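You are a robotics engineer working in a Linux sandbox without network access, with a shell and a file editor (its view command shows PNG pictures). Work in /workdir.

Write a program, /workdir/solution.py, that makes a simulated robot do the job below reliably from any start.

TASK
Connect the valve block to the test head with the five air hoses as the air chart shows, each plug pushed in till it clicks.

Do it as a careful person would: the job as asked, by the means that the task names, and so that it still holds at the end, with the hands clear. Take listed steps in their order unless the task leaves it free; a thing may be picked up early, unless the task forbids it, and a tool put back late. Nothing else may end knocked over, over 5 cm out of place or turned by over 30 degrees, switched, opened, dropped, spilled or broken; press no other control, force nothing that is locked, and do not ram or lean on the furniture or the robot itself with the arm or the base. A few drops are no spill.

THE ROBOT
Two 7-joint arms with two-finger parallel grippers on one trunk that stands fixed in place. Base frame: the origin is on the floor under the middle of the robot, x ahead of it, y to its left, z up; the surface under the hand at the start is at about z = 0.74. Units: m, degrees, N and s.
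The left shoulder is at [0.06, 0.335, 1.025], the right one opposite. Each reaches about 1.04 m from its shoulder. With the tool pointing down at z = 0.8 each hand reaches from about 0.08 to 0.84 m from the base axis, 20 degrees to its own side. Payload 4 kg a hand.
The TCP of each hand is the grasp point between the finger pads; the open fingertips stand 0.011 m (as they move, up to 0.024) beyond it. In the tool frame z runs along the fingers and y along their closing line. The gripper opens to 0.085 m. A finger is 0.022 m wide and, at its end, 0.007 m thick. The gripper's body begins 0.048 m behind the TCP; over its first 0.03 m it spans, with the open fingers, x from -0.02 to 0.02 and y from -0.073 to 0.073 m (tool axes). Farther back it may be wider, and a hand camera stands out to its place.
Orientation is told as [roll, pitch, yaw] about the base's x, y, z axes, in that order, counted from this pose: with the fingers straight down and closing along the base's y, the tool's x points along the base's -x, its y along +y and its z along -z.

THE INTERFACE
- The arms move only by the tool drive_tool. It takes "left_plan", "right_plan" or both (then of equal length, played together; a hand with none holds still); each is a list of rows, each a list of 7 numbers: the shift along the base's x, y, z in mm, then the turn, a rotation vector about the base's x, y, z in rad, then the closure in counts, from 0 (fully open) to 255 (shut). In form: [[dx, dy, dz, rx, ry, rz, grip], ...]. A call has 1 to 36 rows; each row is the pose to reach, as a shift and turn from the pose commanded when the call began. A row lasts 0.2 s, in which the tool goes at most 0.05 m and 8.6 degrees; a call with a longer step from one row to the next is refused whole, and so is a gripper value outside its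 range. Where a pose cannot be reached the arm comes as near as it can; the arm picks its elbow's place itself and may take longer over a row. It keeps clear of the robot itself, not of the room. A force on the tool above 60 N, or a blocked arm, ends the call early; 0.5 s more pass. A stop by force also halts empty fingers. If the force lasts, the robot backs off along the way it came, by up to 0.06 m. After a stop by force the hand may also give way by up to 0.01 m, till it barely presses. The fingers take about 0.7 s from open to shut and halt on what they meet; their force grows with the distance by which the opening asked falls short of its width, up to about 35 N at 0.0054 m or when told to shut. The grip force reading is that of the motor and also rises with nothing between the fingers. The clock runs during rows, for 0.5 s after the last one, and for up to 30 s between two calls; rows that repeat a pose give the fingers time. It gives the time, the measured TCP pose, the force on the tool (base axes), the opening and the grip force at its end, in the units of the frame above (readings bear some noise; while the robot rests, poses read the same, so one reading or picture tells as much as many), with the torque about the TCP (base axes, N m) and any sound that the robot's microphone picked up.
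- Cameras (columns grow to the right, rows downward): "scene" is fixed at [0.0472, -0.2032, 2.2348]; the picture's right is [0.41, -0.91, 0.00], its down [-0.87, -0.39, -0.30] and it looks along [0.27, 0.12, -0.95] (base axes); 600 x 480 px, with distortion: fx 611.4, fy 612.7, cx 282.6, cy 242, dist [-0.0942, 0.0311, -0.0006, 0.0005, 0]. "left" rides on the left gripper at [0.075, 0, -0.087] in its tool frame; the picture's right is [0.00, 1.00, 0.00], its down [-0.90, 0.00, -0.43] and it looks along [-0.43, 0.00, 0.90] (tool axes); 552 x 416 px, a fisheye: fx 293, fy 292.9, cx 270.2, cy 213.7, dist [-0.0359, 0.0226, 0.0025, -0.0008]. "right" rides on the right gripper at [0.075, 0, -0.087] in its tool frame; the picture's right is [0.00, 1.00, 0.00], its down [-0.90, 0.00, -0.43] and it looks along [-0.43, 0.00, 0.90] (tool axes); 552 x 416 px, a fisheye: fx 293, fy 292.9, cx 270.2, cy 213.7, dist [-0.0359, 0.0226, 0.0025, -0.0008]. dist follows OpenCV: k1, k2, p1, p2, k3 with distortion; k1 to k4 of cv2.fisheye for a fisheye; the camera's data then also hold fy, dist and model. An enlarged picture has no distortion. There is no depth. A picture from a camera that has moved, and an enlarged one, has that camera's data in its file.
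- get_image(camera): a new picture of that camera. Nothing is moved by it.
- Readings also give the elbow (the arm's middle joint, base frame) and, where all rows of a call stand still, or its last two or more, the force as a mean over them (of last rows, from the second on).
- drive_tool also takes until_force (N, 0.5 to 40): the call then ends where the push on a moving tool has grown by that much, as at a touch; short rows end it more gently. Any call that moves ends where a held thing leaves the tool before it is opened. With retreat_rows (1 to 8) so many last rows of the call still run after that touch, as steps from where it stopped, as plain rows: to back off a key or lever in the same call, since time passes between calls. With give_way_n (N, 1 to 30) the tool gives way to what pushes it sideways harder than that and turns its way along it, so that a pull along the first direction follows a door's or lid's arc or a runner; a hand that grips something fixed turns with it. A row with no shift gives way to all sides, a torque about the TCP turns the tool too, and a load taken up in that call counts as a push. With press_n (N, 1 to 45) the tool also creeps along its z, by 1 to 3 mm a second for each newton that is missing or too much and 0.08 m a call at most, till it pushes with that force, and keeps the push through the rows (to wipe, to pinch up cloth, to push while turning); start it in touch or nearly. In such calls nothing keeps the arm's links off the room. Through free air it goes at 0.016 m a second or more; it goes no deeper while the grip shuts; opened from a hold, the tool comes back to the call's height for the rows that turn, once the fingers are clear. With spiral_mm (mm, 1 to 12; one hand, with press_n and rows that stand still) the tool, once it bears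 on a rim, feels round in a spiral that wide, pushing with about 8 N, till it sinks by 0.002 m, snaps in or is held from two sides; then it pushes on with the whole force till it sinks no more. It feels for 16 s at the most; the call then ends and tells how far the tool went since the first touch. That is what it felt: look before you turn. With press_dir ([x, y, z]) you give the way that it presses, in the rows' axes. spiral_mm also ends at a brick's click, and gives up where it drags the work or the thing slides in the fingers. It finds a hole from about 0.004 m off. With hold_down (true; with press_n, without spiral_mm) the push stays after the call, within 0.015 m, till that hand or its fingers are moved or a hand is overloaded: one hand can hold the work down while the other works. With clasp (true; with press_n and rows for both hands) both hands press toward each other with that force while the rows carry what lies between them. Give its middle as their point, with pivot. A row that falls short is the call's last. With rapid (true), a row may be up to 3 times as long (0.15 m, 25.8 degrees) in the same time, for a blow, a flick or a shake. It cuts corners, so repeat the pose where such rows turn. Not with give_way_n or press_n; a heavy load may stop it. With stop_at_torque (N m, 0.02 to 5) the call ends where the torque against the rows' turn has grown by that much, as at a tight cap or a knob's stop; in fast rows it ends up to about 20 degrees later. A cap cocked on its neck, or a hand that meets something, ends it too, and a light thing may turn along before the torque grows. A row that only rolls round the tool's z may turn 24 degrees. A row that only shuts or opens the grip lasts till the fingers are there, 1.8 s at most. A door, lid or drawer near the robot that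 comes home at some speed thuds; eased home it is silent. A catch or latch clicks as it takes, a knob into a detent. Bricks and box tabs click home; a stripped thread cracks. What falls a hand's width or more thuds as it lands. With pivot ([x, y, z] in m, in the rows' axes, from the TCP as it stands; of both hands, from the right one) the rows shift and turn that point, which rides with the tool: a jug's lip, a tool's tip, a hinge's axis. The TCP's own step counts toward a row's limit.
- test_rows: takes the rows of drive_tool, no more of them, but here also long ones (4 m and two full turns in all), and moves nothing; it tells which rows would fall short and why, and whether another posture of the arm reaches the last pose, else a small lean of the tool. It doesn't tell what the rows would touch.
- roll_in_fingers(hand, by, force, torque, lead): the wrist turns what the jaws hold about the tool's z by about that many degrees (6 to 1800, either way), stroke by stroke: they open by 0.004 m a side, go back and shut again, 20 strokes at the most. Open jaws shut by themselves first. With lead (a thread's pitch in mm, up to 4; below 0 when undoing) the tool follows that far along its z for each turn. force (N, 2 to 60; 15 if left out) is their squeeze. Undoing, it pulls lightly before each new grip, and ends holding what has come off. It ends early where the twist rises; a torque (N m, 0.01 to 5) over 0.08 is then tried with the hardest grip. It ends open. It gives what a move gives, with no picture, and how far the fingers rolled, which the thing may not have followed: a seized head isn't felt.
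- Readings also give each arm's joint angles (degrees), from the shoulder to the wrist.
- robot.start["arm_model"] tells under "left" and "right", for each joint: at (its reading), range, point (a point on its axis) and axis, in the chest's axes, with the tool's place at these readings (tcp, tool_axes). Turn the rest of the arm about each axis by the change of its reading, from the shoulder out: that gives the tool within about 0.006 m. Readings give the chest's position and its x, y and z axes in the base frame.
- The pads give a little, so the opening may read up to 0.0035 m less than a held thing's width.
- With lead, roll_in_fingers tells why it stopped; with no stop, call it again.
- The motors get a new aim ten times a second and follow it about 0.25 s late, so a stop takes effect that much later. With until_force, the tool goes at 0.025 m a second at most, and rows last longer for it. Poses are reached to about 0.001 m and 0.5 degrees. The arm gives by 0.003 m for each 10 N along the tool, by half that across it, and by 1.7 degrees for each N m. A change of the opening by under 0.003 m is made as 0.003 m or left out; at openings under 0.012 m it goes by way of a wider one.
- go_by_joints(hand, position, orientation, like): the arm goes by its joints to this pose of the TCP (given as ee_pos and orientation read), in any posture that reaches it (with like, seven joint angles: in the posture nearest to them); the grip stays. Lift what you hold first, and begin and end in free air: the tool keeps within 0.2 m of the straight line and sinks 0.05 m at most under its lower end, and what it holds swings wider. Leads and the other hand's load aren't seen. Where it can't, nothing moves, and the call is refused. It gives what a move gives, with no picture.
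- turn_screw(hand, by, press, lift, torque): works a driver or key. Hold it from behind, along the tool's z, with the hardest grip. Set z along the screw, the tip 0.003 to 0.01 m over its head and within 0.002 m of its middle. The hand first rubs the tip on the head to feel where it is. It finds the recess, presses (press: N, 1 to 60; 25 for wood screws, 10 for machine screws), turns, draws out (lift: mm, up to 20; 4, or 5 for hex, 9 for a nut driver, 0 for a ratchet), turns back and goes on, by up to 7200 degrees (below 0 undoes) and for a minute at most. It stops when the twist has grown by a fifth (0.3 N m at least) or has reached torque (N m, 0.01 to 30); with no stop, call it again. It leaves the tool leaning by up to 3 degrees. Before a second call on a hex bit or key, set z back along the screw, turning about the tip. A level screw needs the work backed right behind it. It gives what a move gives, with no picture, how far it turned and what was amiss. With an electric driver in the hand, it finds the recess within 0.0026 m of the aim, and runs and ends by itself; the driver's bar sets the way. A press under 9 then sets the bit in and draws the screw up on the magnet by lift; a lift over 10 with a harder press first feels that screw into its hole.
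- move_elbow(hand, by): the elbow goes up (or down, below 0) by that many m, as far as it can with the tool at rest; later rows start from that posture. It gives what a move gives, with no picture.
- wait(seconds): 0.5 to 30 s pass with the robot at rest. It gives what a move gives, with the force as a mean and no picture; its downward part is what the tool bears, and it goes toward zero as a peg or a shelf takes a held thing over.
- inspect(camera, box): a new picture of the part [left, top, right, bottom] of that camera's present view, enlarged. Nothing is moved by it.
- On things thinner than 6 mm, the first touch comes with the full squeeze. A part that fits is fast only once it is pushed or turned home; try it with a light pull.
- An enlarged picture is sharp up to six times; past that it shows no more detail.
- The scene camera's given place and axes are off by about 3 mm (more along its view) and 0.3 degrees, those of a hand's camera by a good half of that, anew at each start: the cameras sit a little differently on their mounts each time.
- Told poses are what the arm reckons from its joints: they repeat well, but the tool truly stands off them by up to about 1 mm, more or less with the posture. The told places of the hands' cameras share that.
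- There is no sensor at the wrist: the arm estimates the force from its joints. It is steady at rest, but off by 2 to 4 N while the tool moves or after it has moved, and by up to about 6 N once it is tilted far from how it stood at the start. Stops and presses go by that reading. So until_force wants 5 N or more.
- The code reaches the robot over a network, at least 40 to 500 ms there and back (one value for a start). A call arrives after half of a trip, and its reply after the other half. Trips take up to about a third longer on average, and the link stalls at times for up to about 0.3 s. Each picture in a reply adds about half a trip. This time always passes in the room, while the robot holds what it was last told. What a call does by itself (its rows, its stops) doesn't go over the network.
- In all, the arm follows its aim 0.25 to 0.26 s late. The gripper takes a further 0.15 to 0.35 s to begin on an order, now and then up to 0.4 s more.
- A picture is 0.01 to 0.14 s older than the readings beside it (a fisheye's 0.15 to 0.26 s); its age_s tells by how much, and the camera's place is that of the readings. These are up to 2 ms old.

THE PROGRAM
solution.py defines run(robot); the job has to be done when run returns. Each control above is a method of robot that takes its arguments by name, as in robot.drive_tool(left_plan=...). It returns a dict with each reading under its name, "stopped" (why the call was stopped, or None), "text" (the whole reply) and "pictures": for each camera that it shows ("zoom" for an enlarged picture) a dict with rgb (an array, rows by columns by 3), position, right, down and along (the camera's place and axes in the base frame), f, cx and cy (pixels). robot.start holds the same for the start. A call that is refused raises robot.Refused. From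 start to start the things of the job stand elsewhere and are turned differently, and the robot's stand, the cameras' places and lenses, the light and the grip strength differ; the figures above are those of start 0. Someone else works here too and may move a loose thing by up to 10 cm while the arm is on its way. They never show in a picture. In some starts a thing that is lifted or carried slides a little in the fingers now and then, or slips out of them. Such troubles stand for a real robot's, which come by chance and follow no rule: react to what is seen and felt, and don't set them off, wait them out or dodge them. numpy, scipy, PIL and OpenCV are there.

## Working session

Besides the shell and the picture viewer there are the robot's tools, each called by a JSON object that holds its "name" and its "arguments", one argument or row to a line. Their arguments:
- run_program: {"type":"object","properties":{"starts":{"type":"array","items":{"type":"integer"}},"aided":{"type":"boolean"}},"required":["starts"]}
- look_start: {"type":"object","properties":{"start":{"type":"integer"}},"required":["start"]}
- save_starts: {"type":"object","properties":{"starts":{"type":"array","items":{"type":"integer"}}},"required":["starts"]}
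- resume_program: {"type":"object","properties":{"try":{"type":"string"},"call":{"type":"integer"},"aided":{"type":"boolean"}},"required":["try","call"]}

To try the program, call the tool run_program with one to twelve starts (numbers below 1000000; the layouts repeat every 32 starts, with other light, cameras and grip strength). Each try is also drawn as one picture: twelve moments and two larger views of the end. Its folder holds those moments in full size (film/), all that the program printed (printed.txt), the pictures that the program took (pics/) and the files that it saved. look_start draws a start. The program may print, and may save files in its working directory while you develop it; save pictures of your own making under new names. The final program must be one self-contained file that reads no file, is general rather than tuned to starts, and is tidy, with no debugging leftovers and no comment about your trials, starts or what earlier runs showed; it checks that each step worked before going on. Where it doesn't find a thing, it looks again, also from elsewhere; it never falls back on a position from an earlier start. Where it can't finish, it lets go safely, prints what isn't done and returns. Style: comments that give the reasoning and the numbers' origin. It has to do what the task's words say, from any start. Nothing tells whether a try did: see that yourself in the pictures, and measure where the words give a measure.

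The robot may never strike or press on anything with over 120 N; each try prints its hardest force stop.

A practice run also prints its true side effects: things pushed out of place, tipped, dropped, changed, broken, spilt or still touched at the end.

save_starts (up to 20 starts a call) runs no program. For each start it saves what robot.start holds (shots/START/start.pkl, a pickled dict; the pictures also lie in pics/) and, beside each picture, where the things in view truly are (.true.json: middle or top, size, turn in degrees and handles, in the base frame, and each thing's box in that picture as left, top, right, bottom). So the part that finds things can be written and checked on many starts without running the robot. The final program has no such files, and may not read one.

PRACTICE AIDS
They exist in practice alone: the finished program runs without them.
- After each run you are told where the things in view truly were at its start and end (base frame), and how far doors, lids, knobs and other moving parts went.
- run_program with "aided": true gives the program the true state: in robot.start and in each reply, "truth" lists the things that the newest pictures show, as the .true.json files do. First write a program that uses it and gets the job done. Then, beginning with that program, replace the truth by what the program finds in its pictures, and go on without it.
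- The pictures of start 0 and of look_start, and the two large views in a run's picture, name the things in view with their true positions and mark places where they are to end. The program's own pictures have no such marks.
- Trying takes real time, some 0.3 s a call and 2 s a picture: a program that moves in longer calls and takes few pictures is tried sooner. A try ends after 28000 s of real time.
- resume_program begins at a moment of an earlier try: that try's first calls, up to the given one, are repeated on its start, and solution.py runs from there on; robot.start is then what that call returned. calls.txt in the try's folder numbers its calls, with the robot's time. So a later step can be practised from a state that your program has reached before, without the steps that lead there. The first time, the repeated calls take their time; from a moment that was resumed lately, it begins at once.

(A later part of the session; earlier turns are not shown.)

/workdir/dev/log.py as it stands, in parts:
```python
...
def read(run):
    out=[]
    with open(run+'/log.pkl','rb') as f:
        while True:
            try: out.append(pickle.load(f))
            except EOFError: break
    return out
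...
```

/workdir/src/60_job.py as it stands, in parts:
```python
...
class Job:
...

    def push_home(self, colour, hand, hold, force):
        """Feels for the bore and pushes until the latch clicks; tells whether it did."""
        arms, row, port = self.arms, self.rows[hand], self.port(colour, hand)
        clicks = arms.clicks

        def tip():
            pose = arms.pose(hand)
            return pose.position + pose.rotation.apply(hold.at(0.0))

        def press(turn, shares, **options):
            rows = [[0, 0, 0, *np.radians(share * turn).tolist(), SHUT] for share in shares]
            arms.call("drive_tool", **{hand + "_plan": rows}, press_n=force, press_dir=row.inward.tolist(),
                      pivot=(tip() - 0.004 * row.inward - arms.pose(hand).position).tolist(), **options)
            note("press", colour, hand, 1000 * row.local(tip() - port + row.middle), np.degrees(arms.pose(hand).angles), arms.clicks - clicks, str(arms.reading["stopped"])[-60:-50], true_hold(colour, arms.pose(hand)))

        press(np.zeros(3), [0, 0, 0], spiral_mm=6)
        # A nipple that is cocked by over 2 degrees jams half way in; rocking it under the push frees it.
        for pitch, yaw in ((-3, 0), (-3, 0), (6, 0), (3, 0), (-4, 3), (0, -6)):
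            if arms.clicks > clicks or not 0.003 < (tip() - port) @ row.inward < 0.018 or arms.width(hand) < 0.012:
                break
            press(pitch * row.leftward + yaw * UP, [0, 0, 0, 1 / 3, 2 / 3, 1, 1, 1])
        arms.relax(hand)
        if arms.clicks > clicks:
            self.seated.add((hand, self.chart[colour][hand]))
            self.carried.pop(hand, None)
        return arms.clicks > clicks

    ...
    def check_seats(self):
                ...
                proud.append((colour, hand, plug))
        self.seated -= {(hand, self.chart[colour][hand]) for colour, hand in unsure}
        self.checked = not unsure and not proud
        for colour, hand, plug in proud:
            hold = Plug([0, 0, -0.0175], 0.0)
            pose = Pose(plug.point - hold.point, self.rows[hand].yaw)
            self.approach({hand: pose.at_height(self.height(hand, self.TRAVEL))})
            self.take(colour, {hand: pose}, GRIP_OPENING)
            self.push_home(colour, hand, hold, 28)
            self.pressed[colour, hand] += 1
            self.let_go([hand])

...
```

```bash
cd /workdir && cp -r src src_v8 && python - <<'E'
p='src/60_job.py'
s=open(p).read()
s=s.replace('''    def push_home(self, colour, hand, hold, force):
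        """Feels for the bore and pushes until the latch clicks; tells whether it did."""
''','''    def push_home(self, colour, hand, hold, force, deepest=0.018):
        """Feels for the bore and pushes until the latch clicks; tells whether it did.

        A tip that is home reads 14 mm deep under the push, more if the plug has slid in the fingers.
        """
''')
s=s.replace("not 0.003 < (tip() - port) @ row.inward < 0.018 or arms.width","not 0.003 < (tip() - port) @ row.inward < deepest or arms.width")
s=s.replace('''            self.push_home(colour, hand, hold, 28)
''','''            self.push_home(colour, hand, hold, 28, deepest=0.013)   # if it is still latched, it won't click
''')
open(p,'w').write(s)
E
./build.sh; awk 'length>120' src/*.py | grep -v 'note(' ; cat src/20_ports.py src/25_chart.py src/30_map.py
```

```text
# ======================================================================== ports

class Row:
    """Five ports side by side; index 0 is the leftmost. 'inward' is the way a plug goes in."""

    def __init__(self, middle, yaw):
        self.middle, self.yaw = np.array(middle, float), float(yaw)
        self.inward = heading(yaw)
        self.leftward = heading(yaw + np.pi / 2)
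        self.ports = self.middle + np.outer(2 - np.arange(5), self.leftward) * PORT_PITCH
        self.boxes = []                                 # the fixture's bulk, once its kind is known

    def local(self, points):
        """Points as (inward, leftward, up) from the middle port's mouth."""
        return (np.asarray(points) - self.middle) @ np.array([self.inward, self.leftward, UP]).T


def brassiness(rgb):
    """About 0.6 on brass (and yellow), 0 or less on grey and blue."""
    return (np.minimum(rgb[..., 0], 1.25 * rgb[..., 1]) - rgb[..., 2]) / (rgb.max(-1) + 20)


def find_rows(view):
    """Rough rows of five brass couplers in a wide picture, as (score, Row), best first."""
    step = 0.003
    x, y = np.meshgrid(np.arange(0.35, 0.9, step), np.arange(-0.6, 0.6, step), indexing="ij")
    # Seen from above and in front, a coupler's blob lies about 8 mm behind its mouth.
    points = np.stack([x + 0.008, y, np.full_like(x, BENCH_Z + PORT_HEIGHT)], -1)
    brass = cv2.blur(view.sample(points, np.maximum(brassiness(view.rgb), 0)), (3, 5))
    best, best_yaw = np.zeros_like(brass), np.zeros_like(brass)
    for yaw in np.radians(np.arange(-20, 21, 2.5)):
        def shifted(k):
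            return ndimage.shift(brass, k * PORT_PITCH / step * heading(yaw + np.pi / 2)[:2], order=1)
        # All five teeth of the comb must be brass and the gaps between them not.
        score = np.min([shifted(k) for k in range(-2, 3)], 0) - np.mean([shifted(k + 0.5) for k in range(-2, 2)], 0)
        best_yaw[score > best] = yaw
        best = np.maximum(best, score)
    peaks = np.argwhere((best == ndimage.maximum_filter(best, 41)) & (best > 0.08))
    found = [(best[i, j], Row([x[i, j], y[i, j], BENCH_Z + PORT_HEIGHT], best_yaw[i, j])) for i, j in peaks]
    return sorted(found, key=lambda f: -f[0])


def find_bores(view):
    """Pixel centres of the bores in an enlarged picture: dark ellipses ringed by brass."""
    rgb = cv2.GaussianBlur(view.rgb, (0, 0), 0.8)
    brass = brassiness(rgb) > 0.25
    solid = ndimage.binary_fill_holes(brass)
    labels, _ = ndimage.label(solid & ~brass)
    bores = []
    for number, box in enumerate(ndimage.find_objects(labels), 1):
        # The bore's inner wall may shine like brass, so take the hull of its steel lip.
        hull = cv2.convexHull(np.argwhere(labels[box] == number)[:, ::-1].astype(np.int32))
        moments = cv2.moments(hull)
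        if moments["m00"] < 40:
            continue
        inside = cv2.fillConvexPoly(np.zeros(labels[box].shape, np.uint8), hull, 1) > 0
        middle = np.array([moments["m10"], moments["m01"]]) / moments["m00"] + [box[1].start, box[0].start]
        if np.percentile(rgb[box][inside].mean(-1), 40) < 0.6 * np.median(rgb[brass].mean(-1)):
            bores.append(middle)
    return np.array(bores).reshape(-1, 2)


def fit_row(row, views):
    """The row that fits the bores seen in close views; None if they don't form one."""
    seen = [(view, bores) for view in views for bores in [find_bores(view)] if len(bores) >= 3]
    if len(seen) < 2:
        return None

    def misses(p):
        ports = Row(p[:3], p[3]).ports
        gaps = [view.project(ports)[:, None] - bores for view, bores in seen]
        return np.concatenate([g[np.arange(5), np.linalg.norm(g, axis=2).argmin(1)] for g in gaps])

    p = np.r_[row.middle, row.yaw]
    for softness in (10.0, 1.0):
        p = optimize.least_squares(lambda q: misses(q).ravel(), p, loss="cauchy", f_scale=softness,
                                   x_scale=[0.001, 0.001, 0.001, 0.01]).x
    hit = (np.linalg.norm(misses(p), axis=1) < 2.5).reshape(-1, 5)
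    return Row(p[:3], p[3]) if hit.any(0).all() and (hit.sum(1) >= 3).sum() >= 2 else None


# ======================================================================== the chart

def hue_and_chroma(rgb, floor):
    a = rgb[..., 0] - 0.5 * (rgb[..., 1] + rgb[..., 2])
    b = 0.866 * (rgb[..., 1] - rgb[..., 2])
    return np.degrees(np.arctan2(b, a)), np.hypot(a, b) / (rgb.max(-1) + floor)


def hue_gap(hue, colour):
    return abs((hue - HUES[colour] + 180) % 360 - 180)


def find_bars(view):
    """The pixels of the chart's red, yellow and green bars: long patches on a bright sheet."""
    hue, chroma = hue_and_chroma(view.rgb, 15)
    grey = view.rgb.mean(-1)
    bars = []
    for colour in ("red", "yellow", "green"):
        labels, _ = ndimage.label((chroma > 0.35) & (hue_gap(hue, colour) < 25))
        best, best_score = None, 0.0
        for number in np.flatnonzero(np.bincount(labels.ravel())[1:] > 150) + 1:
            patch = (labels == number).astype(np.uint8)
            rim = cv2.dilate(patch, np.ones((11, 11))) > cv2.dilate(patch, np.ones((7, 7)))
            score = patch.sum() * ramp(np.median(grey[rim]) / np.percentile(grey, 97), 0.8, 0.9)
            if score > best_score:
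                best, best_score = np.argwhere(patch)[:, ::-1], score
        bars.append(best)
    return None if any(bar is None for bar in bars) else bars


def lettering(patch):
    """The writing in a label's picture, cut to its extent and scaled to a common size."""
    ink = abs(patch - np.median(np.r_[patch[0], patch[-1], patch[:, 0], patch[:, -1]]))
    labels, _ = ndimage.label(ink > 0.5 * np.percentile(ink, 98))
    # Letters fill a good part of the height; the label's frame is either flat or fills it all.
    letters = [number for number, box in enumerate(ndimage.find_objects(labels), 1)
               if 0.2 < (box[0].stop - box[0].start) / len(ink) < 0.99]
    rows, columns = np.nonzero(np.isin(labels, letters))
    if len(rows) < 20:
        return np.zeros(48 * 16)
    ink = cv2.resize(ink[rows.min():rows.max() + 1, columns.min():columns.max() + 1], (48, 16),
                     interpolation=cv2.INTER_AREA)
    ink = cv2.GaussianBlur(ink, (0, 0), 1.0).ravel()
    return unit(ink - ink.mean())


def port_labels(row, view):
    """The lettering on the fixture's face, 11 to 32 mm above each port."""
    up, left = np.meshgrid(np.arange(0.032, 0.011, -0.0003), np.arange(0.0178, -0.0178, -0.0003), indexing="ij")
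    face = COUPLER_LENGTH * row.inward + left[..., None] * row.leftward + up[..., None] * UP
    return np.array([lettering(view.sample(port + face).mean(-1)) for port in row.ports])


def read_chart(view, labels):
    """{colour: {hand: port index}} from an enlarged picture of the chart, or None.

    Each line of the chart is a label, a bar in the hose's colour and a second label. The bars'
    ends give the sheet's perspective; the labels are then matched with those at the ports.
    """
    bars = find_bars(view)
    if bars is None:
        return None
    ends = []
    for pixels in bars:
        middle = pixels.mean(0)
        direction = np.linalg.svd(pixels - middle, full_matrices=False)[2][0]
        along = (pixels - middle) @ direction
        pair = middle + np.outer(np.percentile(along, [0.5, 99.5]), direction)
        ends.append(pair[np.argsort(-view.rays(pair)[:, 1])])           # left end first
    ends.sort(key=lambda pair: -view.rays(pair.mean(0))[2])             # top bar first
    # Sheet coordinates: a bar is 200 long, the lines lie 40 apart, the labels adjoin the bars.
    columns = [np.arange(-52, -5, 0.5), np.arange(204, 294, 0.5)]
    best, best_match = None, 0.0
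    for top, bottom in [(a, b) for a in range(3) for b in range(a + 2, 5)]:
        corners = np.float32([[0, 40 * top], [200, 40 * top], [0, 40 * bottom], [200, 40 * bottom]])
        warp = cv2.getPerspectiveTransform(corners, np.float32([*ends[0], *ends[-1]]))

        def cut(xs, line, half):
            grid = np.stack(np.meshgrid(xs, 40 * line + np.arange(-half, half, 0.5)), -1)
            pixels = cv2.perspectiveTransform(grid, warp).astype(np.float32)
            return cv2.remap(view.rgb, pixels[..., 0], pixels[..., 1], cv2.INTER_LINEAR)

        paints = np.array([np.median(cut(np.arange(20.0, 180), line, 2), (0, 1)) for line in range(5)])
        colours = [min(HUES, key=lambda c: hue_gap(hue, c)) if chroma > 0.3 else "white"
                   for hue, chroma in zip(*hue_and_chroma(paints, 15))]
        if set(colours) != set(COLOURS):
            continue
        written = [np.array([lettering(cut(xs, line, 14.5).mean(-1)) for line in range(5)]) for xs in columns]
        for hands in (HANDS, HANDS[::-1]):
            likeness = [column @ labels[hand].T for column, hand in zip(written, hands)]
            ports = [table.argmax(1) for table in likeness]
            match = min(table.max(1).min() for table in likeness)
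            if match > max(best_match, 0.75) and all(len(set(p)) == 5 for p in ports):
                best_match = match
                best = {colour: {hand: int(p[line]) for hand, p in zip(hands, ports)}
                        for line, colour in enumerate(colours)}
    return best


# ======================================================================== the hoses on the bench

def colour_maps(rgb, bench):
    """For each hose colour, how surely (0 to 1) each pixel has it, given the bench's colour."""
    rgb = rgb / bench
    hue, chroma = hue_and_chroma(rgb, 0.12)             # hoses 0.5 to 0.8, the bench below 0.1
    # The limits lie about half way between bench and hose, so that blur doesn't widen a hose.
    limits = {"red": 0.42, "yellow": 0.38, "green": 0.28, "blue": 0.35}
    maps = {name: ramp(chroma, 0.6 * half, 1.4 * half) * ramp(hue_gap(hue, name), 32, 18)
            for name, half in limits.items()}
    maps["white"] = ramp(rgb.min(-1), 1.08, 1.3) * ramp(chroma, 0.3, 0.2)
    return {name: m.astype(np.float32) for name, m in maps.items()}


def bench_colour(rgb, usable, window):
    """The bare bench's colour at each pixel: medians over a window wider than hoses and plugs."""
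    typical = np.median(rgb[usable], 0)
    level = np.where(usable, (rgb / typical).mean(-1), 1.0)
    shrink = max(1, window // 15)
    small = np.clip(128 * level[::shrink, ::shrink], 0, 255).astype(np.uint8)
    smooth = cv2.GaussianBlur(cv2.medianBlur(small, 15).astype(np.float32), (0, 0), 1) / 128
    # Shadows must not make the lit bench beside them look white.
    return np.maximum(cv2.resize(smooth, level.shape[::-1]), 0.9)[..., None] * typical


def arc_lengths(curve):
    return np.r_[0, np.cumsum(np.linalg.norm(np.diff(curve, axis=0), axis=1))]


def hanging_height(ahead):
    """How much higher than a lying hose a connected one is, this far ahead of the ports (below 0)."""
    return np.interp(-ahead, [0.04, 0.24], [PORT_HEIGHT - 0.006, 0.0])


class Plug:
    """A plug's place: the point on its axis where it is gripped, and where its tip points."""

    def __init__(self, point, yaw, pitch=0.0, score=1.0):
        self.point, self.yaw, self.pitch, self.score = np.array(point, float), float(yaw), float(pitch), score
        self.axis = heading(yaw, pitch)

    def at(self, from_tip):
        return self.point + np.multiply.outer(GRIP_AT - np.asarray(from_tip), self.axis)


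class Hose:
    """A hose on the map: its curve, and at each end of that the loose plug or None."""

    def __init__(self, colour, curve, plugs):
        self.colour, self.curve, self.plugs = colour, curve, plugs


class BenchMap:
    """The bench from above, put together from the hand cameras' wide pictures."""

    STEP = 0.0015

    def __init__(self, views, rows, bench_z, seated, connected):
        self.z = bench_z + 0.006                        # between a hose's top and a plug's axis
        self.middle = np.mean([row.middle for row in rows.values()], 0)
        self.origin = self.middle[:2] - [0.39, 0.63]
        cells = np.indices((int(0.51 / self.STEP), int(1.26 / self.STEP))).transpose(1, 2, 0)
        self.points = self.place(cells)
        self.maps = {name: np.zeros(cells.shape[:2], np.float32) for name in COLOURS}
        self.clutter = np.zeros(cells.shape[:2], bool)
        nearest = np.full(cells.shape[:2], np.inf)
        ahead = self.points[..., 0] - self.middle[0]
        # Connected hoses slope down from the ports, so they are mapped on such a slope as well.
        slope = self.points + hanging_height(ahead)[..., None] * UP
        loops_reach = (abs(slope[..., 1] - self.middle[1]) < 0.28) & (abs(ahead + 0.15) < 0.13)
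        self.hanging = np.zeros(cells.shape[:2], bool)
        for view in views:
            free = self.clear_sight(view, rows, bench_z, seated)
            usable = view.sample(self.points, free) > 0.99
            rgb = view.sample(self.points)
            bench = bench_colour(rgb, usable & (ahead > -0.3), int(0.06 / self.STEP))
            maps = colour_maps(rgb, bench)
            # Wide patches that aren't bench (the chart, the bin) are no hoses.
            odd = (sum(maps.values()) > 0.4) | ((rgb / np.median(bench, (0, 1))).mean(-1) > 1.35)
            disc = cv2.getStructuringElement(cv2.MORPH_ELLIPSE, (21, 21))
            wide = cv2.morphologyEx((odd & usable & (ahead > 0)).astype(np.uint8), cv2.MORPH_OPEN, disc)
            wide = cv2.dilate(wide, disc) > 0
            distance = np.linalg.norm(self.points - view.position, axis=-1)
            better = usable & (distance < nearest)
            nearest[better] = distance[better]
            self.clutter[better] = wide[better]
            for name in COLOURS:
                self.maps[name][better] = (maps[name] * ~wide)[better]
            raised = colour_maps(view.sample(slope), bench)
            hanging = sum(raised[name] for name in connected) * (view.sample(slope, free) > 0.99) > 0.5
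            self.hanging[better] = (hanging & loops_reach)[better]
        self.seen = np.isfinite(nearest)

    def place(self, cells):
        flat = self.origin + np.asarray(cells) * self.STEP
        return np.concatenate([flat, np.full_like(flat[..., :1], self.z)], -1)

    def cell(self, points):
        cells = np.rint((np.asarray(points)[..., :2] - self.origin) / self.STEP).astype(int)
        return tuple(np.moveaxis(np.clip(cells, 0, np.array(self.clutter.shape) - 1), -1, 0))

    def clear_sight(self, view, rows, bench_z, seated):
        """The pixels that aren't taken by the open fingers, the fixtures or seated plugs."""
        height, width = view.rgb.shape[:2]
        v, u = np.indices((height, width))
        free = (np.hypot(u - view.centre[0], v - view.centre[1]) < 280) & (v > 1) & (u > 1) & (u < width - 2)
        aside, below = abs(u - view.centre[0]), v - view.centre[1]
        free &= (below < 24) | ((aside < 72) & (below < 125)) | (aside > 145 + 1.3 * (below - 24))
        free = free.astype(np.uint8)
        low, high = PORT_HEIGHT - COUPLER_RADIUS, PORT_HEIGHT + COUPLER_RADIUS
        for hand, row in rows.items():
            boxes = [(0.0, near, far, half, 0.0, top) for near, far, half, top in row.boxes]
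            boxes += [((2 - port) * PORT_PITCH, -0.036 if (hand, port) in seated else 0.0, COUPLER_LENGTH,
                       COUPLER_RADIUS, low, high) for port in range(5)]
            for aside, near, far, half, foot, top in boxes:
                corners = [row.middle + a * row.inward + b * row.leftward + (bench_z + c - row.middle[2]) * UP
                           for a in (near - 0.002, far) for b in aside + np.linspace(-half, half, 7)
                           for c in (foot, top)]
                cv2.fillConvexPoly(free, cv2.convexHull(np.rint(view.project(corners)).astype(np.int32)), 0)
        return free.astype(np.float32)

    def others(self, colour):
        return np.max([m for name, m in self.maps.items() if name != colour], 0)

    def plug_candidates(self, colour):
        """Places where this colour has a sleeve's shape: a wide end on a thin line."""
        own = self.maps[colour]
        others = np.max([m for name, m in self.maps.items() if name not in (colour, "white")], 0)
        # A sleeve fills more of a 14 mm square than a hose does; try only the fullest places.
        mass = cv2.blur(own, (9, 9))
        cells = np.argwhere((mass > 0.4) & (mass > 0.8 * ndimage.maximum_filter(mass, 13)))
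        cells = cells[np.argsort(-mass[tuple(cells.T)])[:1500]]
        points, yaws = self.place(cells), np.radians(np.arange(0, 360, 7.5))

        def mean(image, start, end, inner, outer, sides=(-1, 1)):
            along, across = np.meshgrid(GRIP_AT - np.arange(start, end, 0.003), np.outer(sides, [inner, outer]))
            shifts = np.multiply.outer(np.exp(1j * yaws), (along + 1j * across).ravel())
            return image[self.cell(points[:, None, None, :2] + np.stack([shifts.real, shifts.imag], -1))].mean(-1)

        score = (np.minimum(*[mean(own, HEX_END + 0.002, SLEEVE_END, 0.004, 0.006, [side]) for side in (-1, 1)])
                 - 0.6 * mean(own, HEX_END, PLUG_END, 0.011, 0.014)
                 - 0.6 * mean(own, PLUG_END + 0.002, PLUG_END + 0.016, 0.0055, 0.008)
                 + 0.4 * mean(np.maximum(own, 0.5 * others), PLUG_END, PLUG_END + 0.025, 0.0, 0.001) - 0.4)
        # Ahead of the sleeve the colour ends; but steel may shine white.
        if colour == "white":
            score -= 0.5 * mean(own, 0.0, NIPPLE_END, 0.0045, 0.007) + 0.3 * mean(own, -0.012, -0.002, 0.0, 0.002)
        else:
            score -= 0.5 * mean(own, 0.007, HEX_END - 0.002, 0.002, 0.006)
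        plugs = []
        for i in np.argsort(-score.max(1, initial=-1)):
            if score[i].max() < 0.15 or len(plugs) == 5:
                break
            if all(np.linalg.norm((points[i] - plug.point)[:2]) > 0.018 for plug in plugs):
                plugs.append(Plug(points[i] + 0.002 * UP, yaws[score[i].argmax()], score=score[i].max()))
        return plugs

    def trace(self, colour, port=None):
        """The hose of this colour with those of its loose plugs that show; None if it isn't seen.

        It is the cheapest path over its own colour from plug to plug. Other hoses and unseen
        cells may hide it, so they cost less than bare bench. If one end sits in a port, the curve
        ends there.
        """
        own = self.maps[colour]
        support = np.maximum(cv2.GaussianBlur(own, (0, 0), 1.0), 0.3 * np.maximum(self.others(colour), ~self.seen))
        cost = 1 / (0.02 + support[::2, ::2] ** 2)
        index = np.arange(cost.size).reshape(cost.shape)
        pairs = [(index[:, 1:], index[:, :-1], 1.0), (index[1:], index[:-1], 1.0),
                 (index[1:, 1:], index[:-1, :-1], 1.414), (index[1:, :-1], index[:-1, 1:], 1.414)]
        a, b = (np.concatenate([pair[k].ravel() for pair in pairs]) for k in (0, 1))
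        length = np.concatenate([np.full(pair[0].size, pair[2]) for pair in pairs])
        graph = sparse.csr_matrix((length * (cost.flat[a] + cost.flat[b]) / 2, (a, b)), (cost.size,) * 2)

        def node(point):
            return index[tuple(c // 2 for c in self.cell(point))]

        def curve_to(end, before):
            nodes = [end]
            while before[nodes[-1]] >= 0:
                nodes.append(before[nodes[-1]])
            curve = self.place(2 * np.column_stack(np.unravel_index(nodes[::-1], cost.shape)))
            return np.vstack([curve[:1], ndimage.gaussian_filter1d(curve, 2, axis=0, mode="nearest")[1:-1], curve[-1:]])

        def leaves(plug, curve):
            return ramp(-unit(curve[min(8, len(curve) - 1)] - curve[0]) @ plug.axis, 0.0, 0.7)

        def far_ends(costs):
            """Some places on the colour, the farthest that it leads to first."""
            reached = np.flatnonzero((costs < 700) & (own[::2, ::2].ravel() > 0.6))
            return reached[np.argsort(-costs[reached])][::max(1, len(reached) // 12)]

        def paths_from(start):
            return csgraph.dijkstra(graph, False, start, True, limit=1500)

        plugs = self.plug_candidates(colour)
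        starts = [(node(plug.at(PLUG_END)), plug, plugs[k + 1:]) for k, plug in enumerate(plugs)]
        if port is not None:
            # Seen from the robot's side, the raised hose behind a seated plug lies over this cell.
            starts = [(node(port - [0.02, 0, 0]), None, plugs)]
        elif not plugs or plugs[0].score < 0.6:
            parts, _ = ndimage.label(own[::2, ::2] > 0.6, np.ones((3, 3)))
            if parts.any():
                inside = np.flatnonzero(parts == 1 + np.bincount(parts.ravel())[1:].argmax())[0]
                starts.append((far_ends(paths_from(inside)[0])[0], None, []))
        best, best_score = None, 0.0
        for start, plug, partners in starts:
            costs, before = paths_from(start)
            for end, other in [(node(p.at(PLUG_END)), p) for p in partners] + [(e, None) for e in far_ends(costs)]:
                curve = curve_to(end, before)
                if len(curve) < 15:
                    continue
                excess = abs(arc_lengths(curve)[-1] - HOSE_LENGTH)
                gaps = np.mean(support[self.cell(curve)] < 0.2) * len(curve) * 2 * self.STEP
                score = 0.5 - (10 if port is None else 4) * gaps + (plug.score * leaves(plug, curve) if plug else 0)
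                if other is None:
                    score -= excess
                else:
                    score += other.score * leaves(other, curve[::-1]) - 10 * max(excess - (0.025 if plug else 0.06), 0)
                if score > best_score:
                    best, best_score = Hose(colour, curve, [plug, other]), score
        return best if best is None or port is None else Hose(colour, best.curve[::-1], best.plugs[::-1])

    def lies_under(self, lower, upper):
        """Whether the first hose's colour gives way to the second's where their curves meet."""
        def with_plugs(hose):
            return np.vstack([hose.curve] + [p.at(np.arange(HEX_END, PLUG_END, 0.003)) for p in hose.plugs if p])

        a, b = with_plugs(lower), with_plugs(upper)
        gaps = np.linalg.norm(a[:, None, :2] - b[:, :2], axis=-1)
        if gaps.min() > 0.0035:
            return False
        hidden = 1 - self.maps[lower.colour][self.cell(a[gaps.min(1) < 0.008])]
        whole = 1 - self.maps[upper.colour][self.cell(b[gaps.min(0) < 0.008])]
        return hidden.sum() > whole.sum() + 0.5
```

{"name": "run_program", "arguments": {
  "starts": [128,129,130,131,132,133,134,135],
  "aided": true
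}}

```text
start 128: the program ran to its end; ended at 432 s after 216 calls; force stops 0; side effects: none; picture: runs/045_start128/film.png
truly, at the start (base frame, m): blue air hose middle [0.312, -0.117, 0.744]; blue hose plug middle [0.282, 0.167, 0.748], turned -174.0 degrees; blue hose plug middle [0.343, -0.4, 0.748], turned 6.0 degrees; red air hose middle [0.388, 0.078, 0.744]; red hose plug middle [0.441, 0.358, 0.748], turned 169.0 degrees; red hose plug middle [0.334, -0.202, 0.749], turned -11.0 degrees; green air hose middle [0.332, -0.01, 0.744]; green hose plug middle [0.313, 0.274, 0.748], turned -176.0 degrees; green hose plug middle [0.351, -0.294, 0.748], turned 4.0 degrees; yellow air hose middle [0.487, 0.019, 0.744]; yellow hose plug middle [0.484, 0.303, 0.748], turned -173.0 degrees; yellow hose plug middle [0.483, -0.265, 0.748], turned 1.0 degrees; white air hose middle [0.479, -0.084, 0.746]; white hose plug middle [0.431, 0.197, 0.749], turned 15.0 degrees; white hose plug middle [0.503, -0.367, 0.749], turned 178.0 degrees; air chart middle [0.78, 0.261, 0.873], turned -86.0 degrees
truly, at the end (base frame, m): blue air hose middle [0.38, -0.035, 0.768]; blue hose plug middle [0.52, 0.08, 0.792], turned 90.0 degrees; blue hose plug middle [0.52, -0.108, 0.792], turned 90.0 degrees; red air hose middle [0.397, -0.017, 0.767]; red hose plug middle [0.52, 0.152, 0.792], turned 90.0 degrees; red hose plug middle [0.52, -0.144, 0.792], turned 90.0 degrees; green air hose middle [0.378, -0.087, 0.771]; green hose plug middle [0.52, 0.008, 0.792], turned 90.0 degrees; green hose plug middle [0.52, -0.18, 0.792], turned 90.0 degrees; yellow air hose middle [0.397, -0.045, 0.766]; yellow hose plug middle [0.52, 0.116, 0.792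], turned 90.0 degrees; yellow hose plug middle [0.52, -0.216, 0.792], turned 90.0 degrees; white air hose middle [0.396, -0.088, 0.767]; white hose plug middle [0.52, 0.044, 0.792], turned 89.0 degrees; white hose plug middle [0.52, -0.252, 0.792], turned 91.0 degrees
All five hoses are connected as the chart shows.
cpu 48.7

start 129: the program ran to its end; ended at 433 s after 188 calls; force stops 0; side effects: none; picture: runs/045_start129/film.png
truly, at the start (base frame, m): blue air hose middle [0.311, 0.066, 0.744]; blue hose plug middle [0.297, 0.351, 0.748], turned -177.0 degrees; blue hose plug middle [0.326, -0.219, 0.748], turned 3.0 degrees; red air hose middle [0.36, -0.03, 0.744]; red hose plug middle [0.348, 0.254, 0.748], turned -178.0 degrees; red hose plug middle [0.372, -0.315, 0.748], turned 2.0 degrees; green air hose middle [0.448, 0.084, 0.744]; green hose plug middle [0.485, 0.366, 0.748], turned 173.0 degrees; green hose plug middle [0.411, -0.199, 0.748], turned -7.0 degrees; yellow air hose middle [0.531, 0.07, 0.746]; yellow hose plug middle [0.53, 0.352, 0.748], turned 168.0 degrees; yellow hose plug middle [0.563, -0.212, 0.748], turned 3.0 degrees; white air hose middle [0.525, 0.078, 0.744]; white hose plug middle [0.598, 0.352, 0.748], turned 170.0 degrees; white hose plug middle [0.486, -0.2, 0.748], turned 6.0 degrees
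truly, at the end (base frame, m): blue air hose middle [0.428, 0.036, 0.767]; blue hose plug middle [0.57, 0.13, 0.792], turned 90.0 degrees; blue hose plug middle [0.57, -0.058, 0.792], turned 91.0 degrees; red air hose middle [0.439, 0.055, 0.773]; red hose plug middle [0.57, 0.202, 0.792], turned 89.0 degrees; red hose plug middle [0.57, -0.094, 0.792], turned 92.0 degrees; green air hose middle [0.429, -0.034, 0.766]; green hose plug middle [0.57, 0.058, 0.792], turned 90.0 degrees; green hose plug middle [0.57, -0.13, 0.792], turned 90.0 degrees; yellow air hose middle [0.447, -0.001, 0.765]; yellow hose plug middle [0.57, 0.166, 0.792], turned 90.0 degrees; yellow hose plug middle [0.57, -0.166, 0.792], turned 90.0 degrees; white air hose middle [0.44, -0.052, 0.765]; white hose plug middle [0.57, 0.094, 0.792], turned 90.0 degrees; white hose plug middle [0.57, -0.202, 0.792], turned 90.0 degrees; air chart middle [0.778, 0.34, 0.873], turned -81.0 degrees
Trying again: stopped in row 4 (left hand): the force on the tool changed by as much as was asked; the commanded pose now lies on the row's line, as far along as the tool got
All five hoses are connected as the chart shows.
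cpu 24.6

start 130: the program ran to its end; ended at 437 s after 187 calls; force stops 0; side effects: none; picture: runs/045_start130/film.png
truly, at the start (base frame, m): blue air hose middle [0.365, -0.106, 0.744]; blue hose plug middle [0.365, 0.179, 0.748], turned 180.0 degrees; blue hose plug middle [0.364, -0.391, 0.748], turned 0.0 degrees; red air hose middle [0.515, -0.025, 0.744]; red hose plug middle [0.516, 0.26, 0.748], turned -177.0 degrees; red hose plug middle [0.516, -0.31, 0.748], turned 0.0 degrees; green air hose middle [0.455, -0.172, 0.744]; green hose plug middle [0.458, 0.113, 0.748], turned 179.0 degrees; green hose plug middle [0.453, -0.457, 0.748], turned -1.0 degrees; yellow air hose middle [0.55, -0.104, 0.745]; yellow hose plug middle [0.484, 0.172, 0.748], turned -158.0 degrees; yellow hose plug middle [0.596, -0.385, 0.748], turned 9.0 degrees; white air hose middle [0.606, -0.171, 0.744]; white hose plug middle [0.576, 0.112, 0.748], turned -174.0 degrees; white hose plug middle [0.636, -0.455, 0.748], turned 6.0 degrees; air chart middle [0.844, 0.229, 0.873], turned -85.0 degrees
truly, at the end (base frame, m): blue air hose middle [0.478, -0.061, 0.771]; blue hose plug middle [0.62, 0.03, 0.792], turned 90.0 degrees; blue hose plug middle [0.62, -0.158, 0.792], turned 90.0 degrees; red air hose middle [0.496, -0.069, 0.766]; red hose plug middle [0.62, 0.102, 0.792], turned 90.0 degrees; red hose plug middle [0.62, -0.194, 0.792], turned 90.0 degrees; green air hose middle [0.482, -0.11, 0.768]; green hose plug middle [0.62, -0.042, 0.792], turned 90.0 degrees; green hose plug middle [0.62, -0.23, 0.792], turned 90.0 degrees; yellow air hose middle [0.497, -0.105, 0.768]; yellow hose plug middle [0.62, 0.066, 0.792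], turned 90.0 degrees; yellow hose plug middle [0.62, -0.266, 0.792], turned 90.0 degrees; white air hose middle [0.497, -0.132, 0.764]; white hose plug middle [0.62, -0.006, 0.792], turned 90.0 degrees; white hose plug middle [0.62, -0.302, 0.792], turned 90.0 degrees; air chart middle [0.844, 0.229, 0.873], turned -85.0 degrees
All five hoses are connected as the chart shows.
cpu 34.4

start 131: the program ran to its end; ended at 376 s after 170 calls; force stops 0; side effects: none; picture: runs/045_start131/film.png
truly, at the start (base frame, m): blue air hose middle [0.283, -0.125, 0.744]; blue hose plug middle [0.295, 0.16, 0.748], turned 177.0 degrees; blue hose plug middle [0.27, -0.409, 0.748], turned -3.0 degrees; red air hose middle [0.318, 0.018, 0.744]; red hose plug middle [0.306, 0.303, 0.748], turned -178.0 degrees; red hose plug middle [0.329, -0.267, 0.748], turned 2.0 degrees; green air hose middle [0.466, 0.009, 0.746]; green hose plug middle [0.463, 0.294, 0.748], turned 176.0 degrees; green hose plug middle [0.476, -0.275, 0.748], turned 2.0 degrees; yellow air hose middle [0.41, 0.051, 0.744]; yellow hose plug middle [0.429, 0.336, 0.748], turned 176.0 degrees; yellow hose plug middle [0.391, -0.233, 0.748], turned -4.0 degrees; white air hose middle [0.466, -0.124, 0.744]; white hose plug middle [0.494, 0.159, 0.748], turned 174.0 degrees; white hose plug middle [0.442, -0.408, 0.748], turned -3.0 degrees; air chart middle [0.738, 0.245, 0.873], turned -71.0 degrees
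truly, at the end (base frame, m): blue air hose middle [0.378, -0.01, 0.769]; blue hose plug middle [0.52, 0.08, 0.792], turned 90.0 degrees; blue hose plug middle [0.52, -0.108, 0.792], turned 90.0 degrees; red air hose middle [0.389, 0.004, 0.769]; red hose plug middle [0.52, 0.152, 0.792], turned 90.0 degrees; red hose plug middle [0.52, -0.144, 0.792], turned 90.0 degrees; green air hose middle [0.379, -0.086, 0.766]; green hose plug middle [0.52, 0.008, 0.792], turned 90.0 degrees; green hose plug middle [0.52, -0.18, 0.792], turned 90.0 degrees; yellow air hose middle [0.397, -0.051, 0.765]; yellow hose plug middle [0.52, 0.116, 0.792], turned 90.0 degrees; yellow hose plug middle [0.52, -0.216, 0.792], turned 90.0 degrees; white air hose middle [0.391, -0.104, 0.767]; white hose plug middle [0.52, 0.044, 0.792], turned 89.0 degrees; white hose plug middle [0.52, -0.252, 0.792], turned 91.0 degrees; air chart middle [0.738, 0.245, 0.873], turned -71.0 degrees
All five hoses are connected as the chart shows.
cpu 29.7

start 132: the program ran to its end; ended at 438 s after 179 calls; force stops 0; side effects: none; picture: runs/045_start132/film.png
truly, at the start (base frame, m): blue air hose middle [0.372, 0.007, 0.744]; blue hose plug middle [0.375, 0.291, 0.748], turned -179.0 degrees; blue hose plug middle [0.329, -0.272, 0.748], turned -20.0 degrees; red air hose middle [0.396, -0.112, 0.744]; red hose plug middle [0.403, 0.173, 0.748], turned 178.0 degrees; red hose plug middle [0.388, -0.397, 0.748], turned -2.0 degrees; green air hose middle [0.559, -0.012, 0.744]; green hose plug middle [0.547, 0.272, 0.748], turned -177.0 degrees; green hose plug middle [0.572, -0.297, 0.748], turned 3.0 degrees; yellow air hose middle [0.621, -0.151, 0.744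]; yellow hose plug middle [0.608, 0.134, 0.748], turned -177.0 degrees; yellow hose plug middle [0.634, -0.436, 0.748], turned 3.0 degrees; white air hose middle [0.455, 0.019, 0.744]; white hose plug middle [0.473, 0.303, 0.748], turned 176.0 degrees; white hose plug middle [0.437, -0.266, 0.748], turned -4.0 degrees
truly, at the end (base frame, m): blue air hose middle [0.478, -0.064, 0.767]; blue hose plug middle [0.62, 0.03, 0.792], turned 90.0 degrees; blue hose plug middle [0.62, -0.158, 0.792], turned 90.0 degrees; red air hose middle [0.489, -0.045, 0.773]; red hose plug middle [0.62, 0.102, 0.792], turned 90.0 degrees; red hose plug middle [0.62, -0.194, 0.792], turned 90.0 degrees; green air hose middle [0.479, -0.136, 0.764]; green hose plug middle [0.62, -0.042, 0.792], turned 90.0 degrees; green hose plug middle [0.62, -0.23, 0.792], turned 90.0 degrees; yellow air hose middle [0.497, -0.1, 0.764]; yellow hose plug middle [0.62, 0.066, 0.792], turned 90.0 degrees; yellow hose plug middle [0.62, -0.266, 0.792], turned 90.0 degrees; white air hose middle [0.489, -0.153, 0.771]; white hose plug middle [0.62, -0.006, 0.792], turned 90.0 degrees; white hose plug middle [0.62, -0.302, 0.792], turned 90.0 degrees; air chart middle [0.823, 0.208, 0.873], turned -72.0 degrees
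Trying again: stopped in row 4 (right hand): the held thing left the tool; the commanded pose is now the measured one
All five hoses are connected as the chart shows.
cpu 22.4

start 133: the program ran to its end; ended at 393 s after 186 calls; force stops 0; side effects: none; picture: runs/045_start133/film.png
truly, at the start (base frame, m): blue air hose middle [0.275, 0.024, 0.744]; blue hose plug middle [0.298, 0.308, 0.748], turned 175.0 degrees; blue hose plug middle [0.251, -0.26, 0.748], turned -5.0 degrees; red air hose middle [0.345, -0.128, 0.744]; red hose plug middle [0.3, 0.154, 0.748], turned -171.0 degrees; red hose plug middle [0.39, -0.409, 0.748], turned 9.0 degrees; green air hose middle [0.429, 0.02, 0.745]; green hose plug middle [0.378, 0.3, 0.748], turned -171.0 degrees; green hose plug middle [0.474, -0.261, 0.748], turned 5.0 degrees; yellow air hose middle [0.445, 0.006, 0.746]; yellow hose plug middle [0.475, 0.288, 0.748], turned 180.0 degrees; yellow hose plug middle [0.387, -0.273, 0.748], turned -13.0 degrees; white air hose middle [0.435, -0.103, 0.745]; white hose plug middle [0.386, 0.17, 0.749], turned -154.0 degrees; white hose plug middle [0.426, -0.385, 0.748], turned 1.0 degrees; air chart middle [0.698, 0.331, 0.873], turned -76.0 degrees
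truly, at the end (base frame, m): blue air hose middle [0.379, -0.012, 0.767]; blue hose plug middle [0.52, 0.08, 0.792], turned 90.0 degrees; blue hose plug middle [0.52, -0.108, 0.792], turned 90.0 degrees; red air hose middle [0.39, 0.005, 0.774]; red hose plug middle [0.52, 0.152, 0.792], turned -90.0 degrees; red hose plug middle [0.52, -0.144, 0.792], turned -91.0 degrees; green air hose middle [0.382, -0.074, 0.765]; green hose plug middle [0.52, 0.008, 0.792], turned 89.0 degrees; green hose plug middle [0.52, -0.18, 0.792], turned 90.0 degrees; yellow air hose middle [0.396, -0.049, 0.769]; yellow hose plug middle [0.52, 0.116, 0.792], turned 90.0 degrees; yellow hose plug middle [0.52, -0.216, 0.792], turned 90.0 degrees; white air hose middle [0.39, -0.105, 0.766]; white hose plug middle [0.52, 0.044, 0.792], turned 90.0 degrees; white hose plug middle [0.52, -0.252, 0.792], turned 90.0 degrees; air chart middle [0.698, 0.331, 0.873], turned -76.0 degrees
Trying again: stopped in row 4 (left hand): the force on the tool changed by as much as was asked; the commanded pose now lies on the row's line, as far along as the tool got
All five hoses are connected as the chart shows.
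cpu 35.1

start 134: the program ran to its end; ended at 413 s after 199 calls; force stops 0; side effects: none; picture: runs/045_start134/film.png
truly, at the start (base frame, m): blue air hose middle [0.343, 0.045, 0.744]; blue hose plug middle [0.375, 0.328, 0.748], turned 173.0 degrees; blue hose plug middle [0.31, -0.238, 0.748], turned -6.0 degrees; red air hose middle [0.494, -0.134, 0.748]; red hose plug middle [0.555, 0.144, 0.748], turned 170.0 degrees; red hose plug middle [0.416, -0.408, 0.748], turned -17.0 degrees; green air hose middle [0.467, -0.17, 0.745]; green hose plug middle [0.416, 0.105, 0.748], turned 176.0 degrees; green hose plug middle [0.557, -0.438, 0.748], turned 15.0 degrees; yellow air hose middle [0.497, 0.039, 0.744]; yellow hose plug middle [0.452, 0.321, 0.748], turned -170.0 degrees; yellow hose plug middle [0.544, -0.242, 0.748], turned 7.0 degrees; white air hose middle [0.489, -0.074, 0.745]; white hose plug middle [0.483, 0.21, 0.748], turned 175.0 degrees; white hose plug middle [0.488, -0.358, 0.748], turned -6.0 degrees
truly, at the end (base frame, m): blue air hose middle [0.428, -0.011, 0.769]; blue hose plug middle [0.57, 0.08, 0.792], turned 90.0 degrees; blue hose plug middle [0.57, -0.108, 0.792], turned 90.0 degrees; red air hose middle [0.441, 0.0, 0.765]; red hose plug middle [0.57, 0.152, 0.792], turned 90.0 degrees; red hose plug middle [0.57, -0.144, 0.792], turned 90.0 degrees; green air hose middle [0.429, -0.085, 0.768]; green hose plug middle [0.57, 0.008, 0.792], turned 90.0 degrees; green hose plug middle [0.57, -0.18, 0.792], turned 90.0 degrees; yellow air hose middle [0.445, -0.051, 0.769]; yellow hose plug middle [0.57, 0.116, 0.792], turned 90.0 degrees; yellow hose plug middle [0.57, -0.216, 0.792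], turned 90.0 degrees; white air hose middle [0.441, -0.104, 0.766]; white hose plug middle [0.57, 0.044, 0.792], turned 90.0 degrees; white hose plug middle [0.57, -0.252, 0.792], turned 90.0 degrees; air chart middle [0.827, 0.226, 0.873], turned -93.0 degrees
Trying again: stopped in row 5 (left hand): the held thing left the tool; the commanded pose is now the measured one
All five hoses are connected as the chart shows.
cpu 37.2

start 135: the program ran to its end; ended at 516 s after 236 calls; force stops 0; side effects: none; picture: runs/045_start135/film.png
truly, at the start (base frame, m): blue air hose middle [0.366, 0.025, 0.744]; blue hose plug middle [0.361, 0.31, 0.748], turned -179.0 degrees; blue hose plug middle [0.371, -0.26, 0.748], turned 1.0 degrees; red air hose middle [0.413, 0.044, 0.744]; red hose plug middle [0.405, 0.329, 0.748], turned -178.0 degrees; red hose plug middle [0.421, -0.241, 0.748], turned 2.0 degrees; green air hose middle [0.577, 0.126, 0.744]; green hose plug middle [0.551, 0.41, 0.748], turned -175.0 degrees; green hose plug middle [0.601, -0.158, 0.748], turned 5.0 degrees; yellow air hose middle [0.538, -0.07, 0.745]; yellow hose plug middle [0.613, 0.205, 0.748], turned 162.0 degrees; yellow hose plug middle [0.484, -0.349, 0.748], turned -5.0 degrees; white air hose middle [0.507, 0.066, 0.745]; white hose plug middle [0.476, 0.347, 0.748], turned -177.0 degrees; white hose plug middle [0.6, -0.198, 0.748], turned 32.0 degrees
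truly, at the end (base frame, m): blue air hose middle [0.478, 0.033, 0.767]; blue hose plug middle [0.62, 0.13, 0.792], turned 90.0 degrees; blue hose plug middle [0.62, -0.058, 0.792], turned 91.0 degrees; red air hose middle [0.491, 0.048, 0.765]; red hose plug middle [0.62, 0.202, 0.792], turned 91.0 degrees; red hose plug middle [0.62, -0.094, 0.792], turned 90.0 degrees; green air hose middle [0.479, -0.029, 0.772]; green hose plug middle [0.62, 0.058, 0.792], turned 90.0 degrees; green hose plug middle [0.62, -0.13, 0.792], turned 90.0 degrees; yellow air hose middle [0.496, -0.007, 0.769]; yellow hose plug middle [0.62, 0.166, 0.792], turned 90.0 degrees; yellow hose plug middle [0.62, -0.166, 0.792], turned 90.0 degrees; white air hose middle [0.495, -0.05, 0.77]; white hose plug middle [0.62, 0.094, 0.792], turned 90.0 degrees; white hose plug middle [0.62, -0.202, 0.792], turned 90.0 degrees; air chart middle [0.832, 0.234, 0.873], turned -88.0 degrees
Trying again: stopped in row 4 (right hand): the held thing left the tool; the commanded pose is now the measured one
Trying again: stopped in row 2 (left hand): the held thing left the tool; the commanded pose is now the measured one
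Trying again: the yellow plug has shifted too far in the right hand
All five hoses are connected as the chart shows.
cpu 40.6
```

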